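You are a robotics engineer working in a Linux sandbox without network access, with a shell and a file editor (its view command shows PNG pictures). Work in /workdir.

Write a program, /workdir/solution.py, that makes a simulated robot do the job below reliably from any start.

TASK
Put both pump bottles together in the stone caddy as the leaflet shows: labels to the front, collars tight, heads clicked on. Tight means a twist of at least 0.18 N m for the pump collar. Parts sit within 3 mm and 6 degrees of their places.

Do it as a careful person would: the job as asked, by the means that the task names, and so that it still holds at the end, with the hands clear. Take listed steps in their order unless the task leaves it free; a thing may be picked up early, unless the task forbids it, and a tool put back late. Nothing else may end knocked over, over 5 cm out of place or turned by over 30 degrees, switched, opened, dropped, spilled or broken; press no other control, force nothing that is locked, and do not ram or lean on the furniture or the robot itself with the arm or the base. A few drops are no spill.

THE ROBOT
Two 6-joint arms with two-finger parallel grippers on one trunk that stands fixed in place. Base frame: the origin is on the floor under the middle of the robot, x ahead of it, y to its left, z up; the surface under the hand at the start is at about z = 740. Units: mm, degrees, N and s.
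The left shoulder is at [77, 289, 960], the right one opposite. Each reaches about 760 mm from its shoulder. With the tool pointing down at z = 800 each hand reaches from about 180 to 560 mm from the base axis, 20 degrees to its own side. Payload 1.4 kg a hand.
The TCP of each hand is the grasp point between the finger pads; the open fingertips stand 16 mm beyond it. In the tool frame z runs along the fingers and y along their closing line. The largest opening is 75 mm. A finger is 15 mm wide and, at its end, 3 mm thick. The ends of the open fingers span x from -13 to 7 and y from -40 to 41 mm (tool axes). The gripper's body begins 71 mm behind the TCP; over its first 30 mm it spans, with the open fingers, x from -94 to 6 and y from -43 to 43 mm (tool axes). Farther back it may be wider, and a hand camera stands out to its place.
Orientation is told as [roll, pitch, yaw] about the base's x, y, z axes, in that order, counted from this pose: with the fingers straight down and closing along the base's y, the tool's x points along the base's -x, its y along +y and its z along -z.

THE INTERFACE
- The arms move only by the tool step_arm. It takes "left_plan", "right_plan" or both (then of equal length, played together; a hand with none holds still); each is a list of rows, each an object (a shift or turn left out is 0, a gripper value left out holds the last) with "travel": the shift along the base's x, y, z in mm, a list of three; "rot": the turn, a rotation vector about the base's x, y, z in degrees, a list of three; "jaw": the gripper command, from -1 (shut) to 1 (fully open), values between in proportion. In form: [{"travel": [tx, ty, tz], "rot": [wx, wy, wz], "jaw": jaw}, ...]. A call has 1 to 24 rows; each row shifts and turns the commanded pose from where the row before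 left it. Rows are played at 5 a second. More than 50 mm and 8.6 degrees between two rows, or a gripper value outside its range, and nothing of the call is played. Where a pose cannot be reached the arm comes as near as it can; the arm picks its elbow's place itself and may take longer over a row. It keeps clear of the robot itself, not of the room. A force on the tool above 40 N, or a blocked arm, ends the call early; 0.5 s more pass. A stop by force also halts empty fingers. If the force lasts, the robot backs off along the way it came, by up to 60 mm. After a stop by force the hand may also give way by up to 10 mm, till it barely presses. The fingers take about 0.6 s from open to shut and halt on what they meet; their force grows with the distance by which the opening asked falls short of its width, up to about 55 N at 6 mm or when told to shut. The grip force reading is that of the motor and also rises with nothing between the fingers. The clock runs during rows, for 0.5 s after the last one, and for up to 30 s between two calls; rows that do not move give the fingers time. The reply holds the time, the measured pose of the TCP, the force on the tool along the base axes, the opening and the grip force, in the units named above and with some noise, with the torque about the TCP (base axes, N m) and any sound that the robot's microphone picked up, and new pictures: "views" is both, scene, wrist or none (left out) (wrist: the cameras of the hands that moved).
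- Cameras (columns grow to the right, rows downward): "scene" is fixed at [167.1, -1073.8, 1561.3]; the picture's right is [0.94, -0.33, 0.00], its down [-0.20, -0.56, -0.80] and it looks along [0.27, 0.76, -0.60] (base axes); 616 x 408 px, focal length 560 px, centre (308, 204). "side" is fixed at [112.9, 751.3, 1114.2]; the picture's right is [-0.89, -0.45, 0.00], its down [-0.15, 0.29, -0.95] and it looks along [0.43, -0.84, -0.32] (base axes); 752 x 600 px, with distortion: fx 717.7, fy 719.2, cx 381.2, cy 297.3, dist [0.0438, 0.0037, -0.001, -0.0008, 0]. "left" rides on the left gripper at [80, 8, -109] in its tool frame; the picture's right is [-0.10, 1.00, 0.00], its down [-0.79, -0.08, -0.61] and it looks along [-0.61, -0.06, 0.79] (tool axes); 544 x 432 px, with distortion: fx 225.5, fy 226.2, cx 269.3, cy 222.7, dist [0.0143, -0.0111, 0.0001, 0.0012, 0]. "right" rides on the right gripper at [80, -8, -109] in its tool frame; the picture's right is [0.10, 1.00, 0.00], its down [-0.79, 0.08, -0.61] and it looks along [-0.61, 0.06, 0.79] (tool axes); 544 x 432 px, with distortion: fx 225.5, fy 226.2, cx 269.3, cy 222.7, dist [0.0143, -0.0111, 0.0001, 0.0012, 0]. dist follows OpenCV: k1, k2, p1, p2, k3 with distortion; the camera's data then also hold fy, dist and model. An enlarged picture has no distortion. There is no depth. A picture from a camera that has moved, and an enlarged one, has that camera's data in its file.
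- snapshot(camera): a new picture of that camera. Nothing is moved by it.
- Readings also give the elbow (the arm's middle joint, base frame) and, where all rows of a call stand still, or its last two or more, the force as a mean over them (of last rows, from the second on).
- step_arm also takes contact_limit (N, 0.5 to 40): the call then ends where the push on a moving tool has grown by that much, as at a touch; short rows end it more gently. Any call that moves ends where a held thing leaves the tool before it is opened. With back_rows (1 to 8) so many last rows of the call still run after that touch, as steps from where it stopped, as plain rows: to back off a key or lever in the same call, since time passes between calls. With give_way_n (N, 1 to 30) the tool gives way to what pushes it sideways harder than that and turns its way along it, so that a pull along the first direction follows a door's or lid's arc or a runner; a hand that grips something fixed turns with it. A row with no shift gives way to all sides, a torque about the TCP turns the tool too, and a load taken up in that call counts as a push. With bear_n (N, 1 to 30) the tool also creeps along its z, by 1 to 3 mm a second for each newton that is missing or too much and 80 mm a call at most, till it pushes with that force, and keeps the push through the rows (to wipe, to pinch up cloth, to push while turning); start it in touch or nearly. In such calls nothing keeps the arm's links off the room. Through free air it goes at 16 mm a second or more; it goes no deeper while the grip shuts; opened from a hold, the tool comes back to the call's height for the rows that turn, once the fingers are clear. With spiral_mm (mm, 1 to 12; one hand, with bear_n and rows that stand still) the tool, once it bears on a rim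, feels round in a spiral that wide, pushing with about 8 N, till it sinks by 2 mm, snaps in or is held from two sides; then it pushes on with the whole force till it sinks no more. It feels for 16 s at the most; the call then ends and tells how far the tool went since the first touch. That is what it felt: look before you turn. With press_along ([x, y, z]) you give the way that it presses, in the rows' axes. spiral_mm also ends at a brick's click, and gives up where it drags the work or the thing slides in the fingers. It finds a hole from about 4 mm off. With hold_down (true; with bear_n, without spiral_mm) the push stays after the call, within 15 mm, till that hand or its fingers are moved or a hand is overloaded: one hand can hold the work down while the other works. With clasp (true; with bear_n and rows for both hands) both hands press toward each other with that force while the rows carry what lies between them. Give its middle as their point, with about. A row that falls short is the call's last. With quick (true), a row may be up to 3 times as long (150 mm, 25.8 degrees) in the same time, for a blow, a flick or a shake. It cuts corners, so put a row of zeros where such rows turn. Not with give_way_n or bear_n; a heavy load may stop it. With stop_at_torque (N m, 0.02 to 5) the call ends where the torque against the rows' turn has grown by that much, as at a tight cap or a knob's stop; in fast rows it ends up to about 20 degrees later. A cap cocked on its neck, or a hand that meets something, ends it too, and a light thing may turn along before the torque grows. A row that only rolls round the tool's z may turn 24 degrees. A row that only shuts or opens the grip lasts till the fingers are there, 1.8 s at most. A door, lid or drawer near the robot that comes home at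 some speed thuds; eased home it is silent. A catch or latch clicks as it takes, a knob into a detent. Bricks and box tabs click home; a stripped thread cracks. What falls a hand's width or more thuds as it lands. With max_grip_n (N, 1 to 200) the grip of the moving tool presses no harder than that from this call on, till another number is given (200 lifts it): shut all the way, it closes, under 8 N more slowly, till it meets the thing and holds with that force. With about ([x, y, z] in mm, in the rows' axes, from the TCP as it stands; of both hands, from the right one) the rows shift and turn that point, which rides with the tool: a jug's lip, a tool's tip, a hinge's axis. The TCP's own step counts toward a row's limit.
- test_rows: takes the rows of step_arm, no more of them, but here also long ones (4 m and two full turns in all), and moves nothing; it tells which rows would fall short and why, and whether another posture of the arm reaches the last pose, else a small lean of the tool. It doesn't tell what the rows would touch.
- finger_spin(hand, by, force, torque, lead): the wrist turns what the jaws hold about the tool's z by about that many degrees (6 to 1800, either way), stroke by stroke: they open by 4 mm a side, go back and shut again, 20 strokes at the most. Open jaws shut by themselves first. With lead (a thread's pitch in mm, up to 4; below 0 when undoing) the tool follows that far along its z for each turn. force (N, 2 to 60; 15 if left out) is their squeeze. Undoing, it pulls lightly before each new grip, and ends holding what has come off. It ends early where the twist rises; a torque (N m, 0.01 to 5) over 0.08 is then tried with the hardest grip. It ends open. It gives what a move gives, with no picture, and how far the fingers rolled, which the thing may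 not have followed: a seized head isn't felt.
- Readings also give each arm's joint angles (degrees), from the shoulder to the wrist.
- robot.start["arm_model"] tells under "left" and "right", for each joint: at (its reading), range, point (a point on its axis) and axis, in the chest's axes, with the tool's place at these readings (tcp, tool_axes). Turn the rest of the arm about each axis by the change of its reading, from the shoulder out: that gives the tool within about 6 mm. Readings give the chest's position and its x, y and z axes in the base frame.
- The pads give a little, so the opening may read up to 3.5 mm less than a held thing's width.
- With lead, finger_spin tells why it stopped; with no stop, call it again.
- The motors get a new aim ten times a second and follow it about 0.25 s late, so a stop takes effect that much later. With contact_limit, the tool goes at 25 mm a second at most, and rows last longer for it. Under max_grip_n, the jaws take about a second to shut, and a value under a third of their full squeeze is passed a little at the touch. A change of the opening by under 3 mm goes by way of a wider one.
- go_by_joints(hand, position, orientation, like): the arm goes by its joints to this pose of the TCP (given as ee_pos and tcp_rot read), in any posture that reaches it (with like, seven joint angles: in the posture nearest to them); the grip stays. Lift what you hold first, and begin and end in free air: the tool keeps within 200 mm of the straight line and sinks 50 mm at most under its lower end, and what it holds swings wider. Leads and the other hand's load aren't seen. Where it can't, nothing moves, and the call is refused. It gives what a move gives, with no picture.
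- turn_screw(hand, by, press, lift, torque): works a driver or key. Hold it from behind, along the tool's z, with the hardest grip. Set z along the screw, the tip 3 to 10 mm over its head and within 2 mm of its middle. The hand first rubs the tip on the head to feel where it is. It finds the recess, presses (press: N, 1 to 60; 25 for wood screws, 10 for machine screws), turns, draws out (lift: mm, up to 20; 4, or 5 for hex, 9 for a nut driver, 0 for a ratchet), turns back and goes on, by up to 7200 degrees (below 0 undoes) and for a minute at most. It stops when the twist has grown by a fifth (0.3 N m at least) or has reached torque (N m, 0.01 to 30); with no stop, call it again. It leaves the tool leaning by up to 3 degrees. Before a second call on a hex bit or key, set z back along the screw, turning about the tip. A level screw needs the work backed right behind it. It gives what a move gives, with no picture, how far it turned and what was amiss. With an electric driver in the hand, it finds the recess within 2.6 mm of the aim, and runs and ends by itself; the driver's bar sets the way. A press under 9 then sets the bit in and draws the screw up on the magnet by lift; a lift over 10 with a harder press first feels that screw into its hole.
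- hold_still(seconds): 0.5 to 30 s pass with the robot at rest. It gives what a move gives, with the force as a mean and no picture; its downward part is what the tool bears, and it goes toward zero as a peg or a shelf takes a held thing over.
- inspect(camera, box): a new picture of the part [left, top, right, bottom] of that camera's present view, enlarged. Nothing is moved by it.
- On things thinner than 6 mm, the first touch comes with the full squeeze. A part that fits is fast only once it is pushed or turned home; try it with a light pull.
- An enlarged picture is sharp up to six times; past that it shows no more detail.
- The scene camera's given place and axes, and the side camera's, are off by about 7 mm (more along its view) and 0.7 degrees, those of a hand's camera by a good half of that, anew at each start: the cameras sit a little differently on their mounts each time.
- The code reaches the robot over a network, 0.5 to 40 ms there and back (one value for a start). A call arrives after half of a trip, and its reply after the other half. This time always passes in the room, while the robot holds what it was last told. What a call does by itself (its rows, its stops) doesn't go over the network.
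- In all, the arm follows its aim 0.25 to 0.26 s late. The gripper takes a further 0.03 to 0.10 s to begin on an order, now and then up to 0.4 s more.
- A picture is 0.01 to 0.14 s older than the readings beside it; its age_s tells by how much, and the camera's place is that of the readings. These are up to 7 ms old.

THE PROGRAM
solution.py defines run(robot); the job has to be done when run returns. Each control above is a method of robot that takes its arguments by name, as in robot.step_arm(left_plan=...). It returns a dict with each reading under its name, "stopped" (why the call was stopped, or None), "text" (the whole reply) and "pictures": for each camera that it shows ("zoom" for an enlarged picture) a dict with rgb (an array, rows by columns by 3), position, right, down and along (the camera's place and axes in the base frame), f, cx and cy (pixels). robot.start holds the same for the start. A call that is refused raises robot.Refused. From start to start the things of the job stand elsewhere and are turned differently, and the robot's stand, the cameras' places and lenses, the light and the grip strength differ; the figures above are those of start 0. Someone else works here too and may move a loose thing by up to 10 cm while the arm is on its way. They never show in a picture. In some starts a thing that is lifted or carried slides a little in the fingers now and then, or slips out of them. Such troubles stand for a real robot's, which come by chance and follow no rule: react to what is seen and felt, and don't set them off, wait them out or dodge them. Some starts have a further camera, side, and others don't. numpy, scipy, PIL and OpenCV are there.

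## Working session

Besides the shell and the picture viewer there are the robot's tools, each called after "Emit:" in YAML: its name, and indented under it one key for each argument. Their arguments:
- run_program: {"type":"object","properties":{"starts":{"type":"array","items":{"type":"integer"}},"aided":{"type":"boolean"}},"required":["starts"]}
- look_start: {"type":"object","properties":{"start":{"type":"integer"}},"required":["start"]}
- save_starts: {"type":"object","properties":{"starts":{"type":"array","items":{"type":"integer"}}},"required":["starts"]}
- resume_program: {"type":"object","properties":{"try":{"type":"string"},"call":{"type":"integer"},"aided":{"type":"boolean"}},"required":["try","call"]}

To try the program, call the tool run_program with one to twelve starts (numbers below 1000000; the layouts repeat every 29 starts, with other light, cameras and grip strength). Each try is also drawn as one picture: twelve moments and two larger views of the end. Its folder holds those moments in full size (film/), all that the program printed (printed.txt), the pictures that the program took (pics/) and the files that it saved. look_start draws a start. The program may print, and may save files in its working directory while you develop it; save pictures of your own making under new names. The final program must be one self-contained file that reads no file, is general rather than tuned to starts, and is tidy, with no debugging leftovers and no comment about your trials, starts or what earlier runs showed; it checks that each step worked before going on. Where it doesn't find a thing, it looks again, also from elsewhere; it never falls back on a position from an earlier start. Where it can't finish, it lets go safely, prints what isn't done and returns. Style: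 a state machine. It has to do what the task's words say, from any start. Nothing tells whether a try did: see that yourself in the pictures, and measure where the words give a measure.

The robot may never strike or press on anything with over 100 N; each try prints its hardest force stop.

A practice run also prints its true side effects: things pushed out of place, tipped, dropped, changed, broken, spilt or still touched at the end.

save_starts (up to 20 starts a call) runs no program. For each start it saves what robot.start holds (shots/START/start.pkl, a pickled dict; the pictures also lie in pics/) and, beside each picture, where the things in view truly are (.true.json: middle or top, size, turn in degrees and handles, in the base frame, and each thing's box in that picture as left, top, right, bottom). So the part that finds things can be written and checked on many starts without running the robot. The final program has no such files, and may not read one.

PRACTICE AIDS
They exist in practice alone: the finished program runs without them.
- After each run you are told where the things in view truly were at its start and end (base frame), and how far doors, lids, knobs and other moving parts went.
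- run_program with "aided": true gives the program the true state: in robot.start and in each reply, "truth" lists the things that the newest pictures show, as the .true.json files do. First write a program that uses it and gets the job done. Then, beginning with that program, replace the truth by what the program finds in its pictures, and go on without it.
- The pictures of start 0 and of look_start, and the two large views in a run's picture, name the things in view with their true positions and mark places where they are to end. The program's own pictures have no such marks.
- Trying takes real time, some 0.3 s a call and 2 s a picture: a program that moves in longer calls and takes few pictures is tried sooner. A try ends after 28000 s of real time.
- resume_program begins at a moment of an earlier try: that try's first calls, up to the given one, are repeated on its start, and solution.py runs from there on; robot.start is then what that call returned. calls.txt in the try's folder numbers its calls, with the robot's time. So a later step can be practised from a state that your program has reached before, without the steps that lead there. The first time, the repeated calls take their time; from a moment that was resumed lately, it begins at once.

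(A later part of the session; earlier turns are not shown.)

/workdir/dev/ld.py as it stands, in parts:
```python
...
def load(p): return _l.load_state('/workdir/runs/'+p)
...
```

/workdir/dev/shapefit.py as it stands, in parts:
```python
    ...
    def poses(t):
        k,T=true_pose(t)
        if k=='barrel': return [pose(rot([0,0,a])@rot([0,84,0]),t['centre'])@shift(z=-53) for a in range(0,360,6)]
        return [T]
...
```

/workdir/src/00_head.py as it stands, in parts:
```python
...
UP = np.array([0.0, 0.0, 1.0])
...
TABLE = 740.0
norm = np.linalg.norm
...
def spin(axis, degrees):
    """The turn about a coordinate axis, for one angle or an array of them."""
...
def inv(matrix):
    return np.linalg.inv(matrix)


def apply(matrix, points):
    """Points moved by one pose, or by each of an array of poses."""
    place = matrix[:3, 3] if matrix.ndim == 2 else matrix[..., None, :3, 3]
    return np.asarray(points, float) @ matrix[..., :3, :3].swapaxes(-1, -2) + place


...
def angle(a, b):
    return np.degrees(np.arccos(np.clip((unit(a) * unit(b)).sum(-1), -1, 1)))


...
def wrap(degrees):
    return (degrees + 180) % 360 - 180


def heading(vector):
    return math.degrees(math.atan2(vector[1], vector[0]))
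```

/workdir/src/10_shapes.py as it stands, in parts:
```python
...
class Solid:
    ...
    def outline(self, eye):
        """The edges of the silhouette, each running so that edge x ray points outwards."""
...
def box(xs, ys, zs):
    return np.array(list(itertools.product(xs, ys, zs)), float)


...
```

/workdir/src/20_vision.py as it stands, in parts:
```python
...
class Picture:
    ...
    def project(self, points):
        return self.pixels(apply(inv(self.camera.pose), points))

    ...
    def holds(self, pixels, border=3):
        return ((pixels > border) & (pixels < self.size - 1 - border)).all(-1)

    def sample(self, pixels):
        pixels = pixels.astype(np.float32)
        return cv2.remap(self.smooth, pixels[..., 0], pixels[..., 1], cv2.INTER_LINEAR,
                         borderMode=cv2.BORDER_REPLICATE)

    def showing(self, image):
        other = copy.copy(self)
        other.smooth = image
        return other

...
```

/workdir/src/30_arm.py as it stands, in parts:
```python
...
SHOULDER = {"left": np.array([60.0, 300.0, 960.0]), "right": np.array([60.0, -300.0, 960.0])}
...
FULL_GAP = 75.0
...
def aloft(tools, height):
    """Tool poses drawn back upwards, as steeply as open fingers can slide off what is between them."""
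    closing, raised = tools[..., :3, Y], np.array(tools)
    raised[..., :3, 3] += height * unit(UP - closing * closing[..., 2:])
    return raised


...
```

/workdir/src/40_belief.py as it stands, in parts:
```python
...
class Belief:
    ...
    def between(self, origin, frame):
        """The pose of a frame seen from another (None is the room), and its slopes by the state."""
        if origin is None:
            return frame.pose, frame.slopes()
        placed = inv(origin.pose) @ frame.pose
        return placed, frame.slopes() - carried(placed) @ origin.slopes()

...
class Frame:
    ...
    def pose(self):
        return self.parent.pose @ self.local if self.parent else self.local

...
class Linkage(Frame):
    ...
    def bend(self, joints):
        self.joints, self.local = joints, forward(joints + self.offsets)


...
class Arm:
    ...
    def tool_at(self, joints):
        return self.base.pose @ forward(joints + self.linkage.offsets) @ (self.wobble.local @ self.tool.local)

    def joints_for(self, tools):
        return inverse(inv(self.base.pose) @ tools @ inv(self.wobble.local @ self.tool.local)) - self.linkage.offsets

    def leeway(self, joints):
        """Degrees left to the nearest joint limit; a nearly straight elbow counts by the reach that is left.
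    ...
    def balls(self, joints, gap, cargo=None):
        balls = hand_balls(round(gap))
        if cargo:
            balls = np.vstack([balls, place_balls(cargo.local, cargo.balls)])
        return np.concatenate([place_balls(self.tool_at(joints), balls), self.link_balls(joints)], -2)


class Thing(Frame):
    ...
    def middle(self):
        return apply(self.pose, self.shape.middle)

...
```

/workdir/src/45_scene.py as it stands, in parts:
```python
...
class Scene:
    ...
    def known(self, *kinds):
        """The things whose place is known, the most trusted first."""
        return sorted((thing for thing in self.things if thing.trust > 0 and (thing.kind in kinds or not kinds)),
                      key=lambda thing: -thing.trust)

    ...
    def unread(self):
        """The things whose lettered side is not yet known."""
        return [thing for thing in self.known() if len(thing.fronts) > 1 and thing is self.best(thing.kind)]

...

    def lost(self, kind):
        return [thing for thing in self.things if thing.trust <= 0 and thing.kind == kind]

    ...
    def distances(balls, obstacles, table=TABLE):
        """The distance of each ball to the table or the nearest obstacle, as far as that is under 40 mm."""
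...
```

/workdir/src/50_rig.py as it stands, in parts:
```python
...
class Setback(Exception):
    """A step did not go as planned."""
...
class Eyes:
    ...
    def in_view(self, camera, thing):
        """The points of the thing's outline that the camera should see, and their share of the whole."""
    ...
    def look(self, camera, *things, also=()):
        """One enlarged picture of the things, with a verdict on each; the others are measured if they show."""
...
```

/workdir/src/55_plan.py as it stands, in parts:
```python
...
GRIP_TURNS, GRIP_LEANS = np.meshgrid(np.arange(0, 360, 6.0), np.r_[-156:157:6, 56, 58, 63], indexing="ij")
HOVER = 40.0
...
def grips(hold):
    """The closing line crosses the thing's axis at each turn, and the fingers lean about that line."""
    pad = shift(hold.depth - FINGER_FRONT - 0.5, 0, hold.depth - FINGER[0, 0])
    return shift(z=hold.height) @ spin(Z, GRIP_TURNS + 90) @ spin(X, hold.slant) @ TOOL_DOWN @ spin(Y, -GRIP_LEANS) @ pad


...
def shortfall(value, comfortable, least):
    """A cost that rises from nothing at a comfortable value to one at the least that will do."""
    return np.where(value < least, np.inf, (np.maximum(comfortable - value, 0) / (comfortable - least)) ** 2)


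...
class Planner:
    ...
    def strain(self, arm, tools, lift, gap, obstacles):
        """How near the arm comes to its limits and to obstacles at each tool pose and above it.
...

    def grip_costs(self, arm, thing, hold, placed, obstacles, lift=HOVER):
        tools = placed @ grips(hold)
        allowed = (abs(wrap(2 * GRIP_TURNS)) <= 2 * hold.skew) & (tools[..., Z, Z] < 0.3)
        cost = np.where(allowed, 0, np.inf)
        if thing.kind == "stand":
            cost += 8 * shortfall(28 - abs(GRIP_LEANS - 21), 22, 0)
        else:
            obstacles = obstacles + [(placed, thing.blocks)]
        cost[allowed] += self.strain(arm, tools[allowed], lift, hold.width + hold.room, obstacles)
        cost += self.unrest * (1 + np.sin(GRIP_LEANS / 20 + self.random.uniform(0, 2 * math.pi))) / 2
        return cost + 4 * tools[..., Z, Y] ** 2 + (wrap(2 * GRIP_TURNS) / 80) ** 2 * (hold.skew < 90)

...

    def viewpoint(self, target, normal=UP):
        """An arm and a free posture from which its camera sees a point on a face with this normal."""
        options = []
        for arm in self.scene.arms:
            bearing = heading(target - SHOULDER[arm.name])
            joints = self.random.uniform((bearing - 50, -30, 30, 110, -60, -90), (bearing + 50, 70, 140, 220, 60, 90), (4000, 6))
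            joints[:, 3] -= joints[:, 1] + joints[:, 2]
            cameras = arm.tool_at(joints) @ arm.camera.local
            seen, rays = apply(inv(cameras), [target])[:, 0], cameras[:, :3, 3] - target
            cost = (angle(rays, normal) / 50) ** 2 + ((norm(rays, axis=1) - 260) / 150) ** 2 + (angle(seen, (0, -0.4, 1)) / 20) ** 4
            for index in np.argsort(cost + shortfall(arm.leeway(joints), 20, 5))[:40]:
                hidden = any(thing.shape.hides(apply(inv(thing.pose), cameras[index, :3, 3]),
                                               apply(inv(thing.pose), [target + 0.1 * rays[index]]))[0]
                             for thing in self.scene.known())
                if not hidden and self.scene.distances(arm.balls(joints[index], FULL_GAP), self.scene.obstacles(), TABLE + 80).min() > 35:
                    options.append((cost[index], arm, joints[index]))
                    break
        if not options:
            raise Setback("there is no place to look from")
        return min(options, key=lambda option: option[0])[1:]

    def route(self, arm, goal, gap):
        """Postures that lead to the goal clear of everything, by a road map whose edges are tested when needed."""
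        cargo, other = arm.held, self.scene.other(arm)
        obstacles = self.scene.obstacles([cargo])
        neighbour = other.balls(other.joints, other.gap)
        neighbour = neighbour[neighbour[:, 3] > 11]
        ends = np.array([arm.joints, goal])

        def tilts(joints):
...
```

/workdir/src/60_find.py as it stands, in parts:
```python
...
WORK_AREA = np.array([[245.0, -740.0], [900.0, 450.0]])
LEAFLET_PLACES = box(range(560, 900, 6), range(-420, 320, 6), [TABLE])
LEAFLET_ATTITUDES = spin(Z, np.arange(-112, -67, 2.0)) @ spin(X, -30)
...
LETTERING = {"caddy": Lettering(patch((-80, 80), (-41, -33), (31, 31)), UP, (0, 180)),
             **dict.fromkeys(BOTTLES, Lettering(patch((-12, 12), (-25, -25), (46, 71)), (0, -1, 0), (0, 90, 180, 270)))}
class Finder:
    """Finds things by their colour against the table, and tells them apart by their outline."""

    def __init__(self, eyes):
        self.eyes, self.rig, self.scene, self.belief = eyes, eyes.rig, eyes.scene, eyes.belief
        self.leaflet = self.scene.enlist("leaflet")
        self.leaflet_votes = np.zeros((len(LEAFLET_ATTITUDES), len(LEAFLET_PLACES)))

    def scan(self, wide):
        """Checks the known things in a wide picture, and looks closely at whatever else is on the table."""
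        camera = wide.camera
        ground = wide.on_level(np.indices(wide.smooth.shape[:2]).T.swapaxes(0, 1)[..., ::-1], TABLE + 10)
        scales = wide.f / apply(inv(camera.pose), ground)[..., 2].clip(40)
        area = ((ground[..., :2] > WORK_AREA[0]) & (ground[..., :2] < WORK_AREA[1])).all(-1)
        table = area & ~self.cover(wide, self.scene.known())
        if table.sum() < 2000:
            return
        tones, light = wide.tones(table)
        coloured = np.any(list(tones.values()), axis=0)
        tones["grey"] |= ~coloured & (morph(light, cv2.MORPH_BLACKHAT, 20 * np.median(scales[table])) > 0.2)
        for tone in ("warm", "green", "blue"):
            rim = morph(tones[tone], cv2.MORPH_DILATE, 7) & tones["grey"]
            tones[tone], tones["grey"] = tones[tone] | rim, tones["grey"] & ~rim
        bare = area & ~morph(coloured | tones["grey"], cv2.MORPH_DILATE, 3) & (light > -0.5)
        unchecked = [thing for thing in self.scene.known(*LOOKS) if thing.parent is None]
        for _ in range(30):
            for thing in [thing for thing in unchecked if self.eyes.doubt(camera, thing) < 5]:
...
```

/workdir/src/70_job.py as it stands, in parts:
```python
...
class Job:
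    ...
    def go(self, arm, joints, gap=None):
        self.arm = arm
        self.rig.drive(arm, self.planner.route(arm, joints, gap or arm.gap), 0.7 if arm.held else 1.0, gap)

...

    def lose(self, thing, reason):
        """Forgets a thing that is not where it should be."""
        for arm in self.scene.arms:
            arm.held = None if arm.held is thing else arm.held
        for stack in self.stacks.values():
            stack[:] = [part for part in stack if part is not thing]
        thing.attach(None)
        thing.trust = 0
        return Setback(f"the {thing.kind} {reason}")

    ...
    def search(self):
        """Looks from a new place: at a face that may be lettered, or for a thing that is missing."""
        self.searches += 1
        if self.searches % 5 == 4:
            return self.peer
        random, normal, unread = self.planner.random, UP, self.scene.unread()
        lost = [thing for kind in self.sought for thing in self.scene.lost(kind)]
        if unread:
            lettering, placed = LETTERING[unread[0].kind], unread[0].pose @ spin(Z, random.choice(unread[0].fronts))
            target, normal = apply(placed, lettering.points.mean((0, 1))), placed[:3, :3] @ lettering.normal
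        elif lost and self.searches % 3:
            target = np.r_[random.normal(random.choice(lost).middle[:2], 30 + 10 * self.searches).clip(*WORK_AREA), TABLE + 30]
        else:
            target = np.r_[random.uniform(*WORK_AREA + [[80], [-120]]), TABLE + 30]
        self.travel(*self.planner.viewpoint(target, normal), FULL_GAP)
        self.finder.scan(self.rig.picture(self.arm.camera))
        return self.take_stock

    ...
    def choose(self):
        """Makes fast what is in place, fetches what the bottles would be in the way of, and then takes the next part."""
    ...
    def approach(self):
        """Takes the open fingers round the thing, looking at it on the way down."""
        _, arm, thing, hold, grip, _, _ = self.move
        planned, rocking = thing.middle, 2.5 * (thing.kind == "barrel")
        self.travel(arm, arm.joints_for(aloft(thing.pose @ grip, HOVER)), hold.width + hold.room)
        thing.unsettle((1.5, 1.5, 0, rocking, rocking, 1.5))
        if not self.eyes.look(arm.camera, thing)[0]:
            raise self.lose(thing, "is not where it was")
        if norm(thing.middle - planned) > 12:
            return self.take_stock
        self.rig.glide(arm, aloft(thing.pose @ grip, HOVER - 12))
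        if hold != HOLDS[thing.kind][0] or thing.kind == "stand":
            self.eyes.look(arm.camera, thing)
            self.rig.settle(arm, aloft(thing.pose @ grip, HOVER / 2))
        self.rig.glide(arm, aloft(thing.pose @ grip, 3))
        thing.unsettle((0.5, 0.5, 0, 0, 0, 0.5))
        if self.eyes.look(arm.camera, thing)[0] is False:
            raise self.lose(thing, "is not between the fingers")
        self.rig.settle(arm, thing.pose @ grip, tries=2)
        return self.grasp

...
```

```bash
cd /workdir; export OMP_NUM_THREADS=1 OPENBLAS_NUM_THREADS=1; cat > tmp/e.py <<'E'
from dev.sub import *
between('src/55_plan.py','    def viewpoint(','    def route(','''    def lookout(self, candidates, target, normal):
        """Of arms with postures and their costs, the best free one that sees a point on a face with this normal."""
        options, obstacles = [], self.scene.obstacles()
        screens = self.scene.obstacles([thing for thing in self.scene.known() if norm(thing.middle - target) < 1])
        for arm, joints, cost in candidates:
            cameras = arm.tool_at(joints) @ arm.camera.local
            seen, rays = apply(inv(cameras), [target])[:, 0], cameras[:, :3, 3] - target
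            cost += (angle(rays, normal) / 50) ** 2 + ((norm(rays, axis=1) - 260) / 150) ** 2
            cost += (angle(seen, (0, -0.4, 1)) / 20) ** 4 + shortfall(arm.leeway(joints), 20, 5)
            best = np.argsort(cost)[:80]
            free = self.scene.distances(arm.balls(joints[best], FULL_GAP), obstacles, TABLE + 40).min(1) > 30
            cost = cost[best] + 20 * self.screening(cameras[best], target + 0.04 * rays[best], screens)
            options += [(each, arm, posture) for each, posture in zip(cost[free], joints[best][free])]
        best = min(options, key=lambda option: option[0], default=[np.inf])
        if best[0] == np.inf:
            raise Setback("there is no place to look from")
        return best[1:]

    def viewpoint(self, target, normal=UP):
        """An arm and a posture, anywhere, from which to look at the target."""
        candidates = []
        for arm in self.scene.arms:
            joints = self.random.uniform((-50, -30, 30, 110, -60, -90), (50, 70, 140, 220, 60, 90), (4000, 6))
            joints[:, 0] += heading(target - SHOULDER[arm.name])
            joints[:, 3] -= joints[:, 1] + joints[:, 2]
            candidates.append((arm, joints, 0))
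        return self.lookout(candidates, target, normal)

    def peek(self, arm, target):
        """A posture near the arm's present one from which to look at the target."""
        steps = self.random.normal(size=(4000, 6))
        joints = arm.joints + steps * (8, 15, 20, 20, 20, 25)
        return self.lookout([(arm, joints, 0.3 * (steps ** 2).sum(1))], target, UP)[1]

''')
sub('src/55_plan.py','''    def grip_costs(self, arm, thing, hold, placed, obstacles, lift=HOVER):
        tools = placed @ grips(hold)
        allowed = (abs(wrap(2 * GRIP_TURNS)) <= 2 * hold.skew) & (tools[..., Z, Z] < 0.3)
        cost = np.where(allowed, 0, np.inf)
        if thing.kind == "stand":
            cost += 8 * shortfall(28 - abs(GRIP_LEANS - 21), 22, 0)
        else:
            obstacles = obstacles + [(placed, thing.blocks)]
        cost[allowed] += self.strain(arm, tools[allowed], lift, hold.width + hold.room, obstacles)
''','''    def screening(self, cameras, target, obstacles):
        """From nothing to one, how much the obstacles hide the target from a camera at each of these poses."""
        line = np.linspace(target, cameras[..., :3, 3], 16, axis=-2)
        room = self.scene.distances(np.concatenate([line, 0 * line[..., :1]], -1), obstacles, 0).min(-1)
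        return np.clip(0.4 - room / 16, 0, 1)

    def grip_costs(self, arm, thing, hold, placed, obstacles, lift=HOVER):
        tools = placed @ grips(hold)
        allowed = (abs(wrap(2 * GRIP_TURNS)) <= 2 * hold.skew) & (tools[..., Z, Z] < 0.3)
        cost, itself = np.where(allowed, 0, np.inf), [(placed, thing.blocks)]
        if thing.kind == "stand":
            cost, itself = cost + 8 * shortfall(28 - abs(GRIP_LEANS - 21), 22, 0), []
        cost[allowed] += self.strain(arm, tools[allowed], lift, hold.width + hold.room, obstacles + itself)
        able = np.isfinite(cost)
        cameras = np.array([aloft(tools[able], height) for height in (0, HOVER)]) @ arm.camera.local
        cost[able] += 1.5 * self.screening(cameras, apply(placed, [0, 0, hold.height]), obstacles).sum(0)
''')
sub('src/60_find.py','''LEAFLET_PLACES =''','''CELLS = box(range(260, 800, 20), range(-700, 441, 20), [TABLE + 12])
LEAFLET_PLACES =''','''    """Finds things by their colour against the table, and tells them apart by their outline."""
''','''    """Finds things by their colour against the table, and tells them apart by their outline.

    Unseen is, for each cell of the table, the chance that a thing there has been overlooked.
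    """
''','''len(LEAFLET_PLACES)))
''','''len(LEAFLET_PLACES)))
        self.unseen = np.ones(len(CELLS))

    def likeliest(self, lost):
        """Where to look next: a free cell that is little seen, near the other things or where one was lost."""
        def nearness(things):
            return np.max([np.exp(-(norm((CELLS - thing.middle)[:, :2], axis=1) / 150) ** 2) for thing in things], 0)

        across, behind, _ = apply(inv(self.leaflet.pose), CELLS).T
        free = self.scene.distances(np.c_[CELLS, np.full(len(CELLS), 10)], self.scene.obstacles()) > 0
        odds = nearness(self.scene.known()) + (4 * nearness(lost) if lost else 0)
        cell = CELLS[np.argmax(odds * self.unseen * free * ((behind < 0) | (abs(across) > 230)))]
        self.unseen[norm(CELLS - cell, axis=1) < 45] /= 2
        return cell
''','''        tones, light = wide.tones(table)
''','''        cells = wide.project(CELLS)
        self.unseen *= 1 - wide.showing(table * np.minimum(scales, 0.8)).sample(cells[None])[0] * wide.holds(cells, 15)
        tones, light = wide.tones(table)
''')
sub('src/70_job.py','''        random, normal, unread = self.planner.random, UP, self.scene.unread()
        lost = [thing for kind in self.sought for thing in self.scene.lost(kind)]
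        if unread:
            lettering, placed = LETTERING[unread[0].kind], unread[0].pose @ spin(Z, random.choice(unread[0].fronts))
            target, normal = apply(placed, lettering.points.mean((0, 1))), placed[:3, :3] @ lettering.normal
        elif lost and self.searches % 3:
            target = np.r_[random.normal(random.choice(lost).middle[:2], 30 + 10 * self.searches).clip(*WORK_AREA), TABLE + 30]
        else:
            target = np.r_[random.uniform(*WORK_AREA + [[80], [-120]]), TABLE + 30]
''','''        unread = next(iter(self.scene.unread()), None)
        if unread:
            lettering, placed = LETTERING[unread.kind], unread.pose @ spin(Z, self.planner.random.choice(unread.fronts))
            target, normal = apply(placed, lettering.points.mean((0, 1))), placed[:3, :3] @ lettering.normal
        else:
            target, normal = self.finder.likeliest(self.scene.lost(*self.sought)), UP
''','''        thing.trust = 0
        return Setback''','''        thing.trust, self.finder.unseen[:] = 0, 1
        return Setback''','''    def lose(self, thing, reason):''','''    def sees(self, thing):
        """Whether the hand's camera sees the thing in its place; if it cannot tell, it looks from nearby."""
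        arm, posture = self.arm, self.arm.joints
        seen = self.eyes.look(arm.camera, thing)[0]
        if seen is None:
            self.go(arm, self.planner.peek(arm, thing.middle))
            seen = self.eyes.look(arm.camera, thing)[0]
            if seen:
                self.go(arm, posture)
        return seen

    def lose(self, thing, reason):''','''        if not self.eyes.look(arm.camera, thing)[0]:
            raise self.lose(thing, "is not where it was")''','''        if not self.sees(thing):
            raise self.lose(thing, "is not where it was")''','''        if not self.eyes.look(arm.camera, thing)[0]:
            raise self.lose(thing, "did not stay''','''        if not self.sees(thing):
            raise self.lose(thing, "did not stay''')
sub('src/45_scene.py','''    def lost(self, kind):
        return [thing for thing in self.things if thing.trust <= 0 and thing.kind == kind]''','''    def lost(self, *kinds):
        return [thing for thing in self.things if thing.trust <= 0 and thing.kind in kinds]''')
E
python -m tmp.e; dev/B; python dev/lint.py | grep -v "unused local"; ls runs/029_start25/st | tr '\n' ' '
cat > tmp/s.py <<'E'
from dev.ld import *
import time
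for st in ('029_start25/st/328_choose.pkl','029_start25/st/341_choose.pkl'):
    job=load(st);job.finder.unseen=np.ones(len(CELLS))
    t=time.time();job.choose();m=job.move
    print(time.time()-t,m.thing.kind,m.cost,m.arm.name,m.hold,m.thing.middle,m.arm.joints_for(m.thing.pose@m.grip).round())
    a=m.arm;a.linkage.bend(a.joints_for(aloft(m.thing.pose@m.grip,HOVER)));a.gap=30
    print(job.eyes.in_view(a.camera,m.thing)[1]);q0=a.joints
    for i in range(4):
        a.linkage.bend(q0);t=time.time();q=job.planner.peek(a,m.thing.middle);r=job.planner.route(a,q,30);a.linkage.bend(q);print(time.time()-t,(q-q0).round(),len(r),job.eyes.in_view(a.camera,m.thing)[1],norm(a.camera.pose[:3,3]-m.thing.middle))
    for i in range(3):
        c=job.finder.likeliest([]);a,q=job.planner.viewpoint(c);print(c,a.name,q.round(),(a.tool_at(q)@a.camera.local)[:3,3].round())
E
python -m tmp.s
```

```text
2591 lines
unused globals {'run'}
attrs never stored ['as_rotvec', 'equations', 'as_matrix', '_replace', 'from_matrix', 'neighbors', 'Refused', 'simplices', 'from_euler', 'step_arm', 'go_by_joints', 'nsimplex', 'snapshot', 'inspect', 'as_euler']
attrs never loaded []
lines 2481 >120: 24 >130: 1 max 132
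102_choose.pkl 109_grasp.pkl 115_insert.pkl 131_choose.pkl 138_grasp.pkl 143_insert.pkl 159_choose.pkl 166_grasp.pkl 171_insert.pkl 196_choose.pkl 202_grasp.pkl 207_insert.pkl 226_choose.pkl 233_grasp.pkl 238_insert.pkl 253_choose.pkl 257_choose.pkl 260_choose.pkl 264_choose.pkl 267_choose.pkl 269_choose.pkl 271_choose.pkl 276_choose.pkl 280_choose.pkl 284_choose.pkl 287_choose.pkl 290_choose.pkl 295_choose.pkl 298_choose.pkl 301_choose.pkl 305_choose.pkl 310_choose.pkl 314_choose.pkl 318_choose.pkl 323_choose.pkl 325_choose.pkl 328_choose.pkl 329_recover.pkl 341_choose.pkl 342_recover.pkl 351_choose.pkl 352_recover.pkl 361_choose.pkl 362_recover.pkl 371_choose.pkl 372_recover.pkl 381_choose.pkl 382_recover.pkl 391_choose.pkl 1.0784368515014648 spring 4.670230353774855 right Hold(height=23.5, width=16.8, force=10, depth=3.5, room=10, skew=90, slant=0) [ 651.   -345.13  753.06] [-4. 67. 50. 33. -1. -7.]
0.0
0.02415323257446289 [  3.  -8.  -2.  11.   1. -12.] 1 0.671875 235.9541706817159
0.021132230758666992 [ -4. -15.  -0.  17.  -7.  21.] 1 0.6923076923076923 294.2590024715362
0.020875215530395508 [  4. -14.  -2.  19.  -2.  -6.] 1 0.6461538461538462 291.66992463708334
0.021588802337646484 [ -2. -16.   3.  12.   3. -14.] 1 0.734375 291.025670446651
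[ 640. -360.  752.] right [ 29.  38.  74.  67.  44. -82.] [ 487. -216. 1086.]
[ 400. -320.  752.] right [-37.  32. 114.  51. -33.  63.] [ 352. -379.  968.]
[ 400. -120.  752.] right [ 60.  28. 102.  61.  32. -81.] [ 343.  -76. 1018.]
2.6746461391448975 stand 10.086005967728504 right Hold(height=75, width=50.5, force=200, depth=8, room=16.5, skew=0, slant=0) [ 570.2  -368.34  777.84] [ -7.  54.  62.  46.  -1. -10.]
0.9655172413793104
0.020844459533691406 [  1.  -2. -11.  10.  -0.  -8.] 1 0.8771929824561403 242.02100321656619
0.021324872970581055 [ 1. -5.  2.  8.  0. -2.] 1 0.9137931034482759 235.2446747609043
0.021231889724731445 [-1. -6.  0.  2.  0. 14.] 1 0.9827586206896551 232.7584958576839
0.02073073387145996 [-3. -4. -6.  6. -9. -2.] 1 0.8421052631578947 237.01038911588
[ 400. -320.  752.] right [-36.  16. 126.  36. -32.  87.] [ 369. -372.  998.]
[ 380. -160.  752.] right [ 29.  28.  98.  54.   1. -54.] [ 378. -242.  961.]
[ 640. -400.  752.] right [-12.  29.  66.  56.  -0.  54.] [ 469. -301. 1079.]
```

```bash
cd /workdir; export OMP_NUM_THREADS=1 OPENBLAS_NUM_THREADS=1; cat > tmp/e.py <<'E'
from dev.sub import *
sub('src/60_find.py','''/ 150) ** 2) for thing in things], 0)''','''/ 170) ** 4) for thing in things], 0)''',
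'''        cell = CELLS[np.argmax(odds * self.unseen * free * ((behind < 0) | (abs(across) > 230)))]
        self.unseen[norm(CELLS - cell, axis=1) < 45] /= 2
        return cell
''','''        odds *= self.unseen * free * ((behind < 0) | (abs(across) > 230))
        neighbours = norm(CELLS[:, None] - CELLS, axis=2) < 45
        best = np.argmax(odds * (neighbours @ odds))
        self.unseen[neighbours[best]] /= 2
        return CELLS[best]
''')
E
python -m tmp.e; dev/B; python -m tmp.s | grep '^\['
```

```text
2593 lines
[ 380. -240.  752.] right [-22.  16. 126.  36. -32.  87.] [ 376. -294.  997.]
[340. -80. 752.] right [ 21.  25. 102.  50.  -4.  69.] [327. -86. 974.]
[ 440. -340.  752.] right [ 26.  28. 102.  61.  32. -81.] [ 423. -274. 1019.]
[ 380. -240.  752.] right [-22.  16. 126.  36. -32.  87.] [ 376. -294.  997.]
[340. -80. 752.] right [ 16.  35.  94.  60. -31.  57.] [ 340. -106. 1007.]
[ 440. -340.  752.] right [ 26.  28. 102.  61.  32. -81.] [ 423. -274. 1019.]
```

Emit:
run_program:
  starts: [49,54,29,30,31,32,33,34,36,38,39,40]

```text
start 49: the program ran to its end; ended at 727 s after 575 calls; force stops 0; side effects: none; picture: runs/030_start49/film.png
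truly, at the start (base frame, mm): stone caddy middle [417.0, -187.0, 756.0], turned -1.0 degrees; hand wash bottle middle [676.0, 36.0, 794.0], turned -84.0 degrees; pump barrel middle [493.0, 34.0, 752.0], turned 35.0 degrees; pump spring middle [531.0, -104.0, 753.0], turned 158.0 degrees; pump piston middle [645.0, -285.0, 764.0], turned 91.0 degrees; dish soap bottle middle [595.0, 112.0, 794.0], turned -93.0 degrees; pump barrel middle [615.0, -163.0, 752.0], turned 62.0 degrees; pump spring middle [395.0, -6.0, 753.0], turned -121.0 degrees; pump piston middle [314.0, -272.0, 764.0], turned -79.0 degrees; pump collar middle [338.0, 31.0, 755.0], turned -72.0 degrees; pump head middle [506.0, 137.0, 752.0], turned -20.0 degrees; pump collar middle [338.0, 101.0, 755.0], turned -76.0 degrees; pump head middle [443.0, 278.0, 752.0], turned -124.0 degrees; pump stand middle [572.0, -365.0, 778.0], turned -90.0 degrees
truly, at the end (base frame, mm): stone caddy middle [417.0, -187.0, 756.0], turned -1.0 degrees; hand wash bottle middle [365.0, -186.0, 802.0], turned -3.0 degrees; pump barrel middle [469.0, -188.0, 815.0], turned 42.0 degrees; pump spring middle [470.0, -188.0, 843.0], turned -153.0 degrees; pump piston middle [469.0, -188.0, 880.0], turned 81.0 degrees; dish soap bottle middle [469.0, -188.0, 802.0], turned -3.0 degrees; pump barrel middle [365.0, -186.0, 815.0], turned -11.0 degrees; pump spring middle [367.0, -186.0, 843.0], turned -83.0 degrees; pump piston middle [365.0, -185.0, 880.0], turned -78.0 degrees; pump collar middle [365.0, -186.0, 858.0], turned -121.0 degrees; pump head middle [469.0, -198.0, 906.0], turned -1.0 degrees; pump collar middle [469.0, -188.0, 858.0], turned -124.0 degrees; pump head middle [365.0, -196.0, 906.0], turned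 -2.0 degrees; pump stand middle [572.0, -365.0, 778.0], turned -90.0 degrees
Both pump bottles are put together.

start 54: the program ran to its end; ended at 822 s after 646 calls; force stops 0; side effects: none; picture: runs/030_start54/film.png
truly, at the start (base frame, mm): stone caddy middle [528.0, -166.0, 756.0], turned 42.0 degrees; hand wash bottle middle [651.0, 52.0, 794.0], turned 73.0 degrees; pump barrel middle [324.0, -343.0, 752.0], turned 6.0 degrees; pump spring middle [404.0, -20.0, 753.0], turned 127.0 degrees; pump piston middle [389.0, -137.0, 764.0], turned -44.0 degrees; dish soap bottle middle [476.0, 32.0, 794.0], turned -77.0 degrees; pump barrel middle [409.0, -442.0, 752.0], turned -25.0 degrees; pump spring middle [652.0, -342.0, 753.0], turned -26.0 degrees; pump piston middle [388.0, -304.0, 764.0], turned -83.0 degrees; pump collar middle [346.0, -4.0, 755.0], turned -66.0 degrees; pump head middle [360.0, 178.0, 752.0], turned -80.0 degrees; pump collar middle [322.0, 75.0, 755.0], turned -103.0 degrees; pump head middle [469.0, 271.0, 752.0], turned -108.0 degrees; pump stand middle [572.0, -365.0, 778.0], turned -90.0 degrees
truly, at the end (base frame, mm): stone caddy middle [528.0, -166.0, 756.0], turned 42.0 degrees; hand wash bottle middle [489.0, -201.0, 802.0], turned 40.0 degrees; pump barrel middle [490.0, -201.0, 815.0], turned 40.0 degrees; pump spring middle [569.0, -131.0, 843.0], turned 75.0 degrees; pump piston middle [490.0, -200.0, 880.0], turned -32.0 degrees; dish soap bottle middle [567.0, -132.0, 802.0], turned 40.0 degrees; pump barrel middle [568.0, -132.0, 815.0], turned 50.0 degrees; pump spring middle [491.0, -200.0, 843.0], turned 169.0 degrees; pump piston middle [568.0, -132.0, 880.0], turned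 -94.0 degrees; pump collar middle [567.0, -132.0, 858.0], turned -50.0 degrees; pump head middle [575.0, -140.0, 906.0], turned 41.0 degrees; pump collar middle [489.0, -200.0, 858.0], turned -86.0 degrees; pump head middle [497.0, -208.0, 906.0], turned 41.0 degrees; pump stand middle [572.0, -365.0, 778.0], turned -90.0 degrees
Setback in approach: the green is not where it was.
Both pump bottles are put together.

start 29: the program ran to its end; ended at 748 s after 589 calls; force stops 0; side effects: none; picture: runs/030_start29/film.png
truly, at the start (base frame, mm): stone caddy middle [503.0, -45.0, 756.0], turned -111.0 degrees; hand wash bottle middle [620.0, 161.0, 794.0], turned -94.0 degrees; pump barrel middle [330.0, -395.0, 751.0], turned -19.0 degrees; pump spring middle [547.0, -380.0, 753.0], turned 36.0 degrees; pump piston middle [497.0, -222.0, 764.0], turned 51.0 degrees; dish soap bottle middle [575.0, 246.0, 794.0], turned -108.0 degrees; pump barrel middle [344.0, -174.0, 752.0], turned 158.0 degrees; pump spring middle [696.0, -201.0, 753.0], turned -99.0 degrees; pump piston middle [694.0, -71.0, 764.0], turned 157.0 degrees; pump collar middle [323.0, 46.0, 755.0], turned -71.0 degrees; pump head middle [487.0, 177.0, 752.0], turned 162.0 degrees; pump collar middle [380.0, 134.0, 755.0], turned -58.0 degrees; pump head middle [388.0, 331.0, 752.0], turned -85.0 degrees; pump stand middle [572.0, -265.0, 778.0], turned -90.0 degrees
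truly, at the end (base frame, mm): stone caddy middle [503.0, -45.0, 756.0], turned -111.0 degrees; hand wash bottle middle [522.0, 3.0, 802.0], turned -112.0 degrees; pump barrel middle [485.0, -93.0, 815.0], turned 52.0 degrees; pump spring middle [521.0, 3.0, 843.0], turned -41.0 degrees; pump piston middle [522.0, 3.0, 880.0], turned 16.0 degrees; dish soap bottle middle [485.0, -94.0, 802.0], turned -112.0 degrees; pump barrel middle [522.0, 3.0, 815.0], turned 68.0 degrees; pump spring middle [484.0, -92.0, 843.0], turned -45.0 degrees; pump piston middle [485.0, -94.0, 880.0], turned 73.0 degrees; pump collar middle [522.0, 3.0, 858.0], turned -115.0 degrees; pump head middle [475.0, -90.0, 906.0], turned -111.0 degrees; pump collar middle [485.0, -94.0, 858.0], turned -102.0 degrees; pump head middle [512.0, 7.0, 907.0], turned -111.0 degrees; pump stand middle [572.0, -265.0, 778.0], turned -90.0 degrees
Both pump bottles are put together.

start 30: the program ran to its end; ended at 839 s after 683 calls; force stops 0; side effects: none; picture: runs/030_start30/film.png
truly, at the start (base frame, mm): stone caddy middle [570.0, -202.0, 756.0], turned -25.0 degrees; hand wash bottle middle [532.0, 22.0, 794.0], turned -113.0 degrees; pump barrel middle [714.0, -546.0, 752.0], turned 27.0 degrees; pump spring middle [499.0, -538.0, 753.0], turned 172.0 degrees; pump piston middle [401.0, -444.0, 764.0], turned -16.0 degrees; dish soap bottle middle [558.0, 150.0, 794.0], turned -90.0 degrees; pump barrel middle [394.0, -223.0, 752.0], turned -24.0 degrees; pump spring middle [397.0, -572.0, 753.0], turned -63.0 degrees; pump piston middle [567.0, -642.0, 764.0], turned 4.0 degrees; pump collar middle [416.0, -25.0, 755.0], turned -73.0 degrees; pump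 head middle [453.0, 141.0, 752.0], turned -102.0 degrees; pump collar middle [454.0, 73.0, 755.0], turned -74.0 degrees; pump head middle [562.0, 219.0, 752.0], turned -74.0 degrees; pump stand middle [622.0, -415.0, 778.0], turned -90.0 degrees
truly, at the end (base frame, mm): stone caddy middle [570.0, -202.0, 756.0], turned -25.0 degrees; hand wash bottle middle [523.0, -181.0, 802.0], turned -26.0 degrees; pump barrel middle [522.0, -181.0, 815.0], turned -77.0 degrees; pump spring middle [523.0, -180.0, 843.0], turned -41.0 degrees; pump piston middle [617.0, -224.0, 880.0], turned -58.0 degrees; dish soap bottle middle [617.0, -225.0, 802.0], turned -26.0 degrees; pump barrel middle [617.0, -224.0, 815.0], turned 42.0 degrees; pump spring middle [616.0, -223.0, 843.0], turned 41.0 degrees; pump piston middle [523.0, -181.0, 880.0], turned -37.0 degrees; pump collar middle [523.0, -181.0, 858.0], turned -111.0 degrees; pump head middle [518.0, -190.0, 906.0], turned -26.0 degrees; pump collar middle [617.0, -225.0, 858.0], turned -104.0 degrees; pump head middle [612.0, -234.0, 906.0], turned -25.0 degrees
Both pump bottles are put together.

start 31: the program ran to its end; ended at 773 s after 598 calls; force stops 0; side effects: none; picture: runs/030_start31/film.png
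truly, at the start (base frame, mm): stone caddy middle [521.0, -40.0, 756.0], turned -95.0 degrees; hand wash bottle middle [498.0, 114.0, 794.0], turned -58.0 degrees; pump barrel middle [509.0, -424.0, 752.0], turned 115.0 degrees; pump spring middle [317.0, -153.0, 753.0], turned -68.0 degrees; pump piston middle [499.0, -198.0, 764.0], turned -121.0 degrees; dish soap bottle middle [645.0, 193.0, 794.0], turned -63.0 degrees; pump barrel middle [394.0, -159.0, 751.0], turned -14.0 degrees; pump spring middle [617.0, 3.0, 753.0], turned 69.0 degrees; pump piston middle [671.0, -201.0, 764.0], turned -8.0 degrees; pump collar middle [321.0, 49.0, 755.0], turned -84.0 degrees; pump head middle [410.0, 271.0, 752.0], turned 163.0 degrees; pump collar middle [349.0, 183.0, 755.0], turned -100.0 degrees; pump head middle [537.0, 350.0, 752.0], turned -55.0 degrees; pump stand middle [572.0, -265.0, 778.0], turned -90.0 degrees
truly, at the end (base frame, mm): stone caddy middle [521.0, -40.0, 756.0], turned -95.0 degrees; hand wash bottle middle [525.0, 12.0, 802.0], turned -96.0 degrees; pump barrel middle [517.0, -92.0, 815.0], turned 59.0 degrees; pump spring middle [525.0, 13.0, 843.0], turned 21.0 degrees; pump piston middle [525.0, 12.0, 880.0], turned -85.0 degrees; dish soap bottle middle [516.0, -92.0, 802.0], turned -97.0 degrees; pump barrel middle [525.0, 12.0, 815.0], turned 96.0 degrees; pump spring middle [518.0, -92.0, 843.0], turned 44.0 degrees; pump piston middle [517.0, -91.0, 880.0], turned -31.0 degrees; pump collar middle [516.0, -92.0, 858.0], turned -84.0 degrees; pump head middle [506.0, -90.0, 906.0], turned -94.0 degrees; pump collar middle [525.0, 12.0, 858.0], turned -147.0 degrees; pump head middle [514.0, 13.0, 906.0], turned -94.0 degrees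; pump stand middle [572.0, -265.0, 778.0], turned -90.0 degrees
Both pump bottles are put together.

start 32: the program ran to its end; ended at 729 s after 589 calls; force stops 0; side effects: none; picture: runs/030_start32/film.png
truly, at the start (base frame, mm): stone caddy middle [436.0, -164.0, 756.0], turned -100.0 degrees; hand wash bottle middle [540.0, 73.0, 794.0], turned -48.0 degrees; pump barrel middle [704.0, -369.0, 752.0], turned 164.0 degrees; pump spring middle [398.0, -343.0, 753.0], turned 76.0 degrees; pump piston middle [556.0, -578.0, 764.0], turned 12.0 degrees; dish soap bottle middle [583.0, 197.0, 794.0], turned -106.0 degrees; pump barrel middle [353.0, -462.0, 751.0], turned 18.0 degrees; pump spring middle [291.0, -450.0, 753.0], turned -45.0 degrees; pump piston middle [347.0, -345.0, 764.0], turned -124.0 degrees; pump collar middle [398.0, -10.0, 755.0], turned -117.0 degrees; pump head middle [327.0, 97.0, 752.0], turned -51.0 degrees; pump collar middle [422.0, 69.0, 755.0], turned -59.0 degrees; pump head middle [350.0, 211.0, 752.0], turned -81.0 degrees; pump stand middle [572.0, -365.0, 778.0], turned -90.0 degrees
truly, at the end (base frame, mm): stone caddy middle [436.0, -164.0, 756.0], turned -100.0 degrees; hand wash bottle middle [445.0, -113.0, 802.0], turned -102.0 degrees; pump barrel middle [445.0, -113.0, 815.0], turned -13.0 degrees; pump spring middle [445.0, -114.0, 843.0], turned -23.0 degrees; pump piston middle [427.0, -216.0, 880.0], turned -27.0 degrees; dish soap bottle middle [427.0, -216.0, 802.0], turned -102.0 degrees; pump barrel middle [427.0, -215.0, 815.0], turned 37.0 degrees; pump spring middle [427.0, -215.0, 843.0], turned -152.0 degrees; pump piston middle [446.0, -113.0, 880.0], turned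 -176.0 degrees; pump collar middle [445.0, -113.0, 858.0], turned -130.0 degrees; pump head middle [435.0, -111.0, 906.0], turned -100.0 degrees; pump collar middle [427.0, -216.0, 858.0], turned -161.0 degrees; pump head middle [417.0, -214.0, 906.0], turned -100.0 degrees; pump stand middle [572.0, -365.0, 778.0], turned -90.0 degrees
Setback in insert: the left arm does not reach.
Setback in insert: the caddy is not seen where it should be.
Both pump bottles are put together.

start 33: the program ran to its end; ended at 859 s after 689 calls; force stops 0; side effects: none; picture: runs/030_start33/film.png
truly, at the start (base frame, mm): stone caddy middle [581.0, 34.0, 756.0], turned 9.0 degrees; hand wash bottle middle [604.0, 161.0, 794.0], turned -51.0 degrees; pump barrel middle [346.0, -279.0, 753.0], turned -69.0 degrees; pump spring middle [446.0, -7.0, 753.0], turned 123.0 degrees; pump piston middle [569.0, -389.0, 764.0], turned -22.0 degrees; dish soap bottle middle [664.0, 295.0, 794.0], turned -113.0 degrees; pump barrel middle [574.0, -148.0, 752.0], turned -34.0 degrees; pump spring middle [398.0, 11.0, 753.0], turned 81.0 degrees; pump piston middle [414.0, -152.0, 764.0], turned -177.0 degrees; pump collar middle [488.0, 213.0, 755.0], turned 12.0 degrees; pump head middle [546.0, 296.0, 752.0], turned -126.0 degrees; pump collar middle [407.0, 152.0, 755.0], turned -14.0 degrees; pump head middle [425.0, 356.0, 752.0], turned -111.0 degrees; pump stand middle [622.0, -215.0, 778.0], turned -90.0 degrees
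truly, at the end (base frame, mm): stone caddy middle [581.0, 34.0, 756.0], turned 9.0 degrees; hand wash bottle middle [529.0, 26.0, 802.0], turned 8.0 degrees; pump barrel middle [529.0, 26.0, 815.0], turned 46.0 degrees; pump piston middle [529.0, 26.0, 880.0], turned 46.0 degrees; dish soap bottle middle [632.0, 42.0, 802.0], turned 8.0 degrees; pump piston middle [632.0, 43.0, 880.0], turned 175.0 degrees; pump collar middle [529.0, 26.0, 858.0], turned -67.0 degrees; pump head middle [634.0, 32.0, 906.0], turned 8.0 degrees; pump collar middle [632.0, 42.0, 858.0], turned 10.0 degrees; pump head middle [531.0, 15.0, 905.0], turned 9.0 degrees
Setback in approach: the collar is not where it was.
Both pump bottles are put together.

start 34: the program ran to its end; ended at 784 s after 613 calls; force stops 0; side effects: none; picture: runs/030_start34/film.png
truly, at the start (base frame, mm): stone caddy middle [550.0, -92.0, 756.0], turned -70.0 degrees; hand wash bottle middle [492.0, 79.0, 794.0], turned 7.0 degrees; pump barrel middle [608.0, -444.0, 752.0], turned 49.0 degrees; pump spring middle [481.0, -345.0, 753.0], turned 129.0 degrees; pump piston middle [408.0, -219.0, 764.0], turned -96.0 degrees; dish soap bottle middle [668.0, 198.0, 794.0], turned 111.0 degrees; pump barrel middle [407.0, -159.0, 752.0], turned 117.0 degrees; pump spring middle [662.0, -137.0, 753.0], turned 104.0 degrees; pump piston middle [365.0, -402.0, 764.0], turned 44.0 degrees; pump collar middle [381.0, -43.0, 755.0], turned 155.0 degrees; pump head middle [494.0, 185.0, 752.0], turned -60.0 degrees; pump collar middle [412.0, 124.0, 755.0], turned 112.0 degrees; pump head middle [447.0, 315.0, 752.0], turned -112.0 degrees; pump stand middle [622.0, -315.0, 778.0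], turned -90.0 degrees
truly, at the end (base frame, mm): stone caddy middle [550.0, -92.0, 756.0], turned -70.0 degrees; hand wash bottle middle [532.0, -43.0, 802.0], turned -71.0 degrees; pump barrel middle [568.0, -141.0, 815.0], turned 42.0 degrees; pump spring middle [568.0, -142.0, 843.0], turned 138.0 degrees; pump piston middle [533.0, -43.0, 880.0], turned -158.0 degrees; dish soap bottle middle [568.0, -141.0, 802.0], turned -70.0 degrees; pump barrel middle [533.0, -43.0, 815.0], turned 36.0 degrees; pump spring middle [534.0, -44.0, 843.0], turned 175.0 degrees; pump piston middle [568.0, -141.0, 880.0], turned 25.0 degrees; pump collar middle [568.0, -141.0, 858.0], turned 114.0 degrees; pump head middle [558.0, -145.0, 906.0], turned -71.0 degrees; pump collar middle [532.0, -43.0, 858.0], turned 87.0 degrees; pump head middle [523.0, -47.0, 906.0], turned -70.0 degrees
Setback in tighten: the collar is not seen where it should be.
Both pump bottles are put together.

start 36: the program ran to its end; ended at 925 s after 718 calls; force stops 0; side effects: none; picture: runs/030_start36/film.png
truly, at the start (base frame, mm): stone caddy middle [509.0, -169.0, 756.0], turned 80.0 degrees; hand wash bottle middle [533.0, 81.0, 794.0], turned -89.0 degrees; pump barrel middle [711.0, -344.0, 752.0], turned -10.0 degrees; pump spring middle [354.0, -362.0, 753.0], turned -109.0 degrees; pump piston middle [512.0, -520.0, 764.0], turned -93.0 degrees; dish soap bottle middle [606.0, 48.0, 794.0], turned -103.0 degrees; pump barrel middle [576.0, -526.0, 752.0], turned -9.0 degrees; pump spring middle [479.0, -329.0, 753.0], turned 130.0 degrees; pump piston middle [723.0, -219.0, 764.0], turned -164.0 degrees; pump collar middle [472.0, -8.0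, 755.0], turned -40.0 degrees; pump head middle [367.0, 167.0, 752.0], turned 11.0 degrees; pump collar middle [405.0, 32.0, 755.0], turned -89.0 degrees; pump head middle [536.0, 176.0, 752.0], turned -116.0 degrees; pump stand middle [622.0, -365.0, 778.0], turned -90.0 degrees
truly, at the end (base frame, mm): stone caddy middle [509.0, -169.0, 756.0], turned 80.0 degrees; hand wash bottle middle [500.0, -221.0, 802.0], turned 78.0 degrees; pump barrel middle [518.0, -119.0, 815.0], turned 68.0 degrees; pump spring middle [500.0, -220.0, 843.0], turned 65.0 degrees; pump piston middle [518.0, -119.0, 880.0], turned -23.0 degrees; dish soap bottle middle [518.0, -119.0, 802.0], turned 79.0 degrees; pump barrel middle [500.0, -221.0, 815.0], turned 135.0 degrees; pump spring middle [517.0, -118.0, 843.0], turned -86.0 degrees; pump piston middle [500.0, -221.0, 880.0], turned 59.0 degrees; pump collar middle [500.0, -221.0, 858.0], turned -52.0 degrees; pump head middle [528.0, -120.0, 906.0], turned 81.0 degrees; pump collar middle [518.0, -119.0, 858.0], turned -142.0 degrees; pump head middle [510.0, -222.0, 907.0], turned 80.0 degrees; pump stand middle [622.0, -363.0, 778.0], turned -90.0 degrees
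Both pump bottles are put together.

start 38: the program ran to its end; ended at 1488 s after 1380 calls; force stops 1, the hardest at 40 N; side effects: none; picture: runs/030_start38/film.png
truly, at the start (base frame, mm): stone caddy middle [514.0, -137.0, 756.0], turned -94.0 degrees; hand wash bottle middle [650.0, 68.0, 794.0], turned -49.0 degrees; pump barrel middle [505.0, -426.0, 752.0], turned -121.0 degrees; pump spring middle [363.0, -125.0, 753.0], turned 5.0 degrees; pump piston middle [628.0, -188.0, 764.0], turned -141.0 degrees; dish soap bottle middle [555.0, 156.0, 794.0], turned -70.0 degrees; pump barrel middle [369.0, -391.0, 751.0], turned 18.0 degrees; pump spring middle [599.0, -109.0, 753.0], turned -177.0 degrees; pump piston middle [412.0, -158.0, 764.0], turned -42.0 degrees; pump collar middle [401.0, 7.0, 755.0], turned -54.0 degrees; pump head middle [474.0, 189.0, 752.0], turned -157.0 degrees; pump collar middle [440.0, 105.0, 755.0], turned -50.0 degrees; pump head middle [579.0, 287.0, 752.0], turned -84.0 degrees; pump stand middle [622.0, -365.0, 778.0], turned -90.0 degrees
truly, at the end (base frame, mm): stone caddy middle [514.0, -137.0, 756.0], turned -94.0 degrees; hand wash bottle middle [517.0, -85.0, 802.0], turned -95.0 degrees; pump barrel middle [511.0, -189.0, 815.0], turned 176.0 degrees; pump spring middle [516.0, -84.0, 843.0], turned 118.0 degrees; pump piston middle [511.0, -190.0, 880.0], turned 140.0 degrees; dish soap bottle middle [511.0, -189.0, 802.0], turned -94.0 degrees; pump barrel middle [517.0, -85.0, 815.0], turned 54.0 degrees; pump spring middle [512.0, -189.0, 843.0], turned 147.0 degrees; pump piston middle [517.0, -85.0, 880.0], turned 11.0 degrees; pump collar middle [517.0, -85.0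, 858.0], turned -28.0 degrees; pump head middle [468.0, -390.0, 752.0], turned -147.0 degrees; pump collar middle [511.0, -189.0, 858.0], turned 176.0 degrees; pump head middle [506.0, -85.0, 906.0], turned -94.0 degrees
Setback in approach: the collar is not where it was.
Setback in confirm: the head is not seen in its place.
Not done: the head is not in place on the green side.

start 39: the program ran to its end; ended at 924 s after 724 calls; force stops 0; side effects: none; picture: runs/030_start39/film.png
truly, at the start (base frame, mm): stone caddy middle [575.0, 15.0, 756.0], turned -134.0 degrees; hand wash bottle middle [565.0, 234.0, 794.0], turned -48.0 degrees; pump barrel middle [455.0, -316.0, 752.0], turned 52.0 degrees; pump spring middle [704.0, -122.0, 753.0], turned -64.0 degrees; pump piston middle [401.0, -193.0, 764.0], turned -54.0 degrees; dish soap bottle middle [676.0, 285.0, 794.0], turned 69.0 degrees; pump barrel middle [472.0, -191.0, 752.0], turned 24.0 degrees; pump spring middle [357.0, -348.0, 753.0], turned -28.0 degrees; pump piston middle [414.0, -90.0, 764.0], turned 71.0 degrees; pump collar middle [406.0, 48.0, 755.0], turned 27.0 degrees; pump head middle [453.0, 324.0, 752.0], turned -7.0 degrees; pump collar middle [424.0, 156.0, 755.0], turned -61.0 degrees; pump head middle [588.0, 327.0, 752.0], turned 133.0 degrees; pump stand middle [622.0, -215.0, 778.0], turned -90.0 degrees
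truly, at the end (base frame, mm): stone caddy middle [575.0, 15.0, 756.0], turned -134.0 degrees; hand wash bottle middle [611.0, 52.0, 802.0], turned -134.0 degrees; pump barrel middle [539.0, -23.0, 815.0], turned 44.0 degrees; pump piston middle [539.0, -23.0, 880.0], turned -101.0 degrees; dish soap bottle middle [539.0, -23.0, 802.0], turned -134.0 degrees; pump barrel middle [611.0, 52.0, 815.0], turned 91.0 degrees; pump piston middle [611.0, 52.0, 880.0], turned 150.0 degrees; pump collar middle [539.0, -23.0, 858.0], turned 11.0 degrees; pump head middle [604.0, 60.0, 905.0], turned -136.0 degrees; pump collar middle [611.0, 52.0, 858.0], turned -40.0 degrees; pump head middle [531.0, -16.0, 905.0], turned -134.0 degrees
Setback in approach: the collar is not where it was.
Both pump bottles are put together.

start 40: the program ran to its end; ended at 716 s after 554 calls; force stops 0; side effects: none; picture: runs/030_start40/film.png
truly, at the start (base frame, mm): stone caddy middle [435.0, -167.0, 756.0], turned -74.0 degrees; hand wash bottle middle [414.0, 52.0, 794.0], turned -88.0 degrees; pump barrel middle [447.0, -15.0, 752.0], turned -76.0 degrees; pump spring middle [274.0, -335.0, 753.0], turned -95.0 degrees; pump piston middle [283.0, -285.0, 764.0], turned 162.0 degrees; dish soap bottle middle [472.0, 161.0, 794.0], turned -94.0 degrees; pump barrel middle [361.0, -412.0, 752.0], turned 124.0 degrees; pump spring middle [338.0, -482.0, 753.0], turned 106.0 degrees; pump piston middle [287.0, -444.0, 764.0], turned -166.0 degrees; pump collar middle [283.0, -95.0, 755.0], turned -77.0 degrees; pump head middle [459.0, 222.0, 752.0], turned -96.0 degrees; pump collar middle [339.0, 30.0, 755.0], turned 93.0 degrees; pump head middle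 [328.0, 150.0, 752.0], turned 172.0 degrees; pump stand middle [522.0, -365.0, 778.0], turned -90.0 degrees
truly, at the end (base frame, mm): stone caddy middle [435.0, -167.0, 756.0], turned -74.0 degrees; hand wash bottle middle [420.0, -117.0, 802.0], turned -75.0 degrees; pump barrel middle [449.0, -217.0, 815.0], turned 14.0 degrees; pump spring middle [451.0, -216.0, 843.0], turned 50.0 degrees; pump piston middle [450.0, -216.0, 880.0], turned -148.0 degrees; dish soap bottle middle [450.0, -216.0, 802.0], turned -75.0 degrees; pump barrel middle [421.0, -117.0, 815.0], turned 87.0 degrees; pump spring middle [422.0, -118.0, 843.0], turned -177.0 degrees; pump piston middle [421.0, -117.0, 880.0], turned -57.0 degrees; pump collar middle [450.0, -217.0, 858.0], turned -73.0 degrees; pump head middle [440.0, -219.0, 906.0], turned -73.0 degrees; pump collar middle [420.0, -117.0, 858.0], turned 114.0 degrees; pump head middle [410.0, -120.0, 905.0], turned -74.0 degrees; pump stand middle [522.0, -365.0, 778.0], turned -90.0 degrees
Both pump bottles are put together.
```

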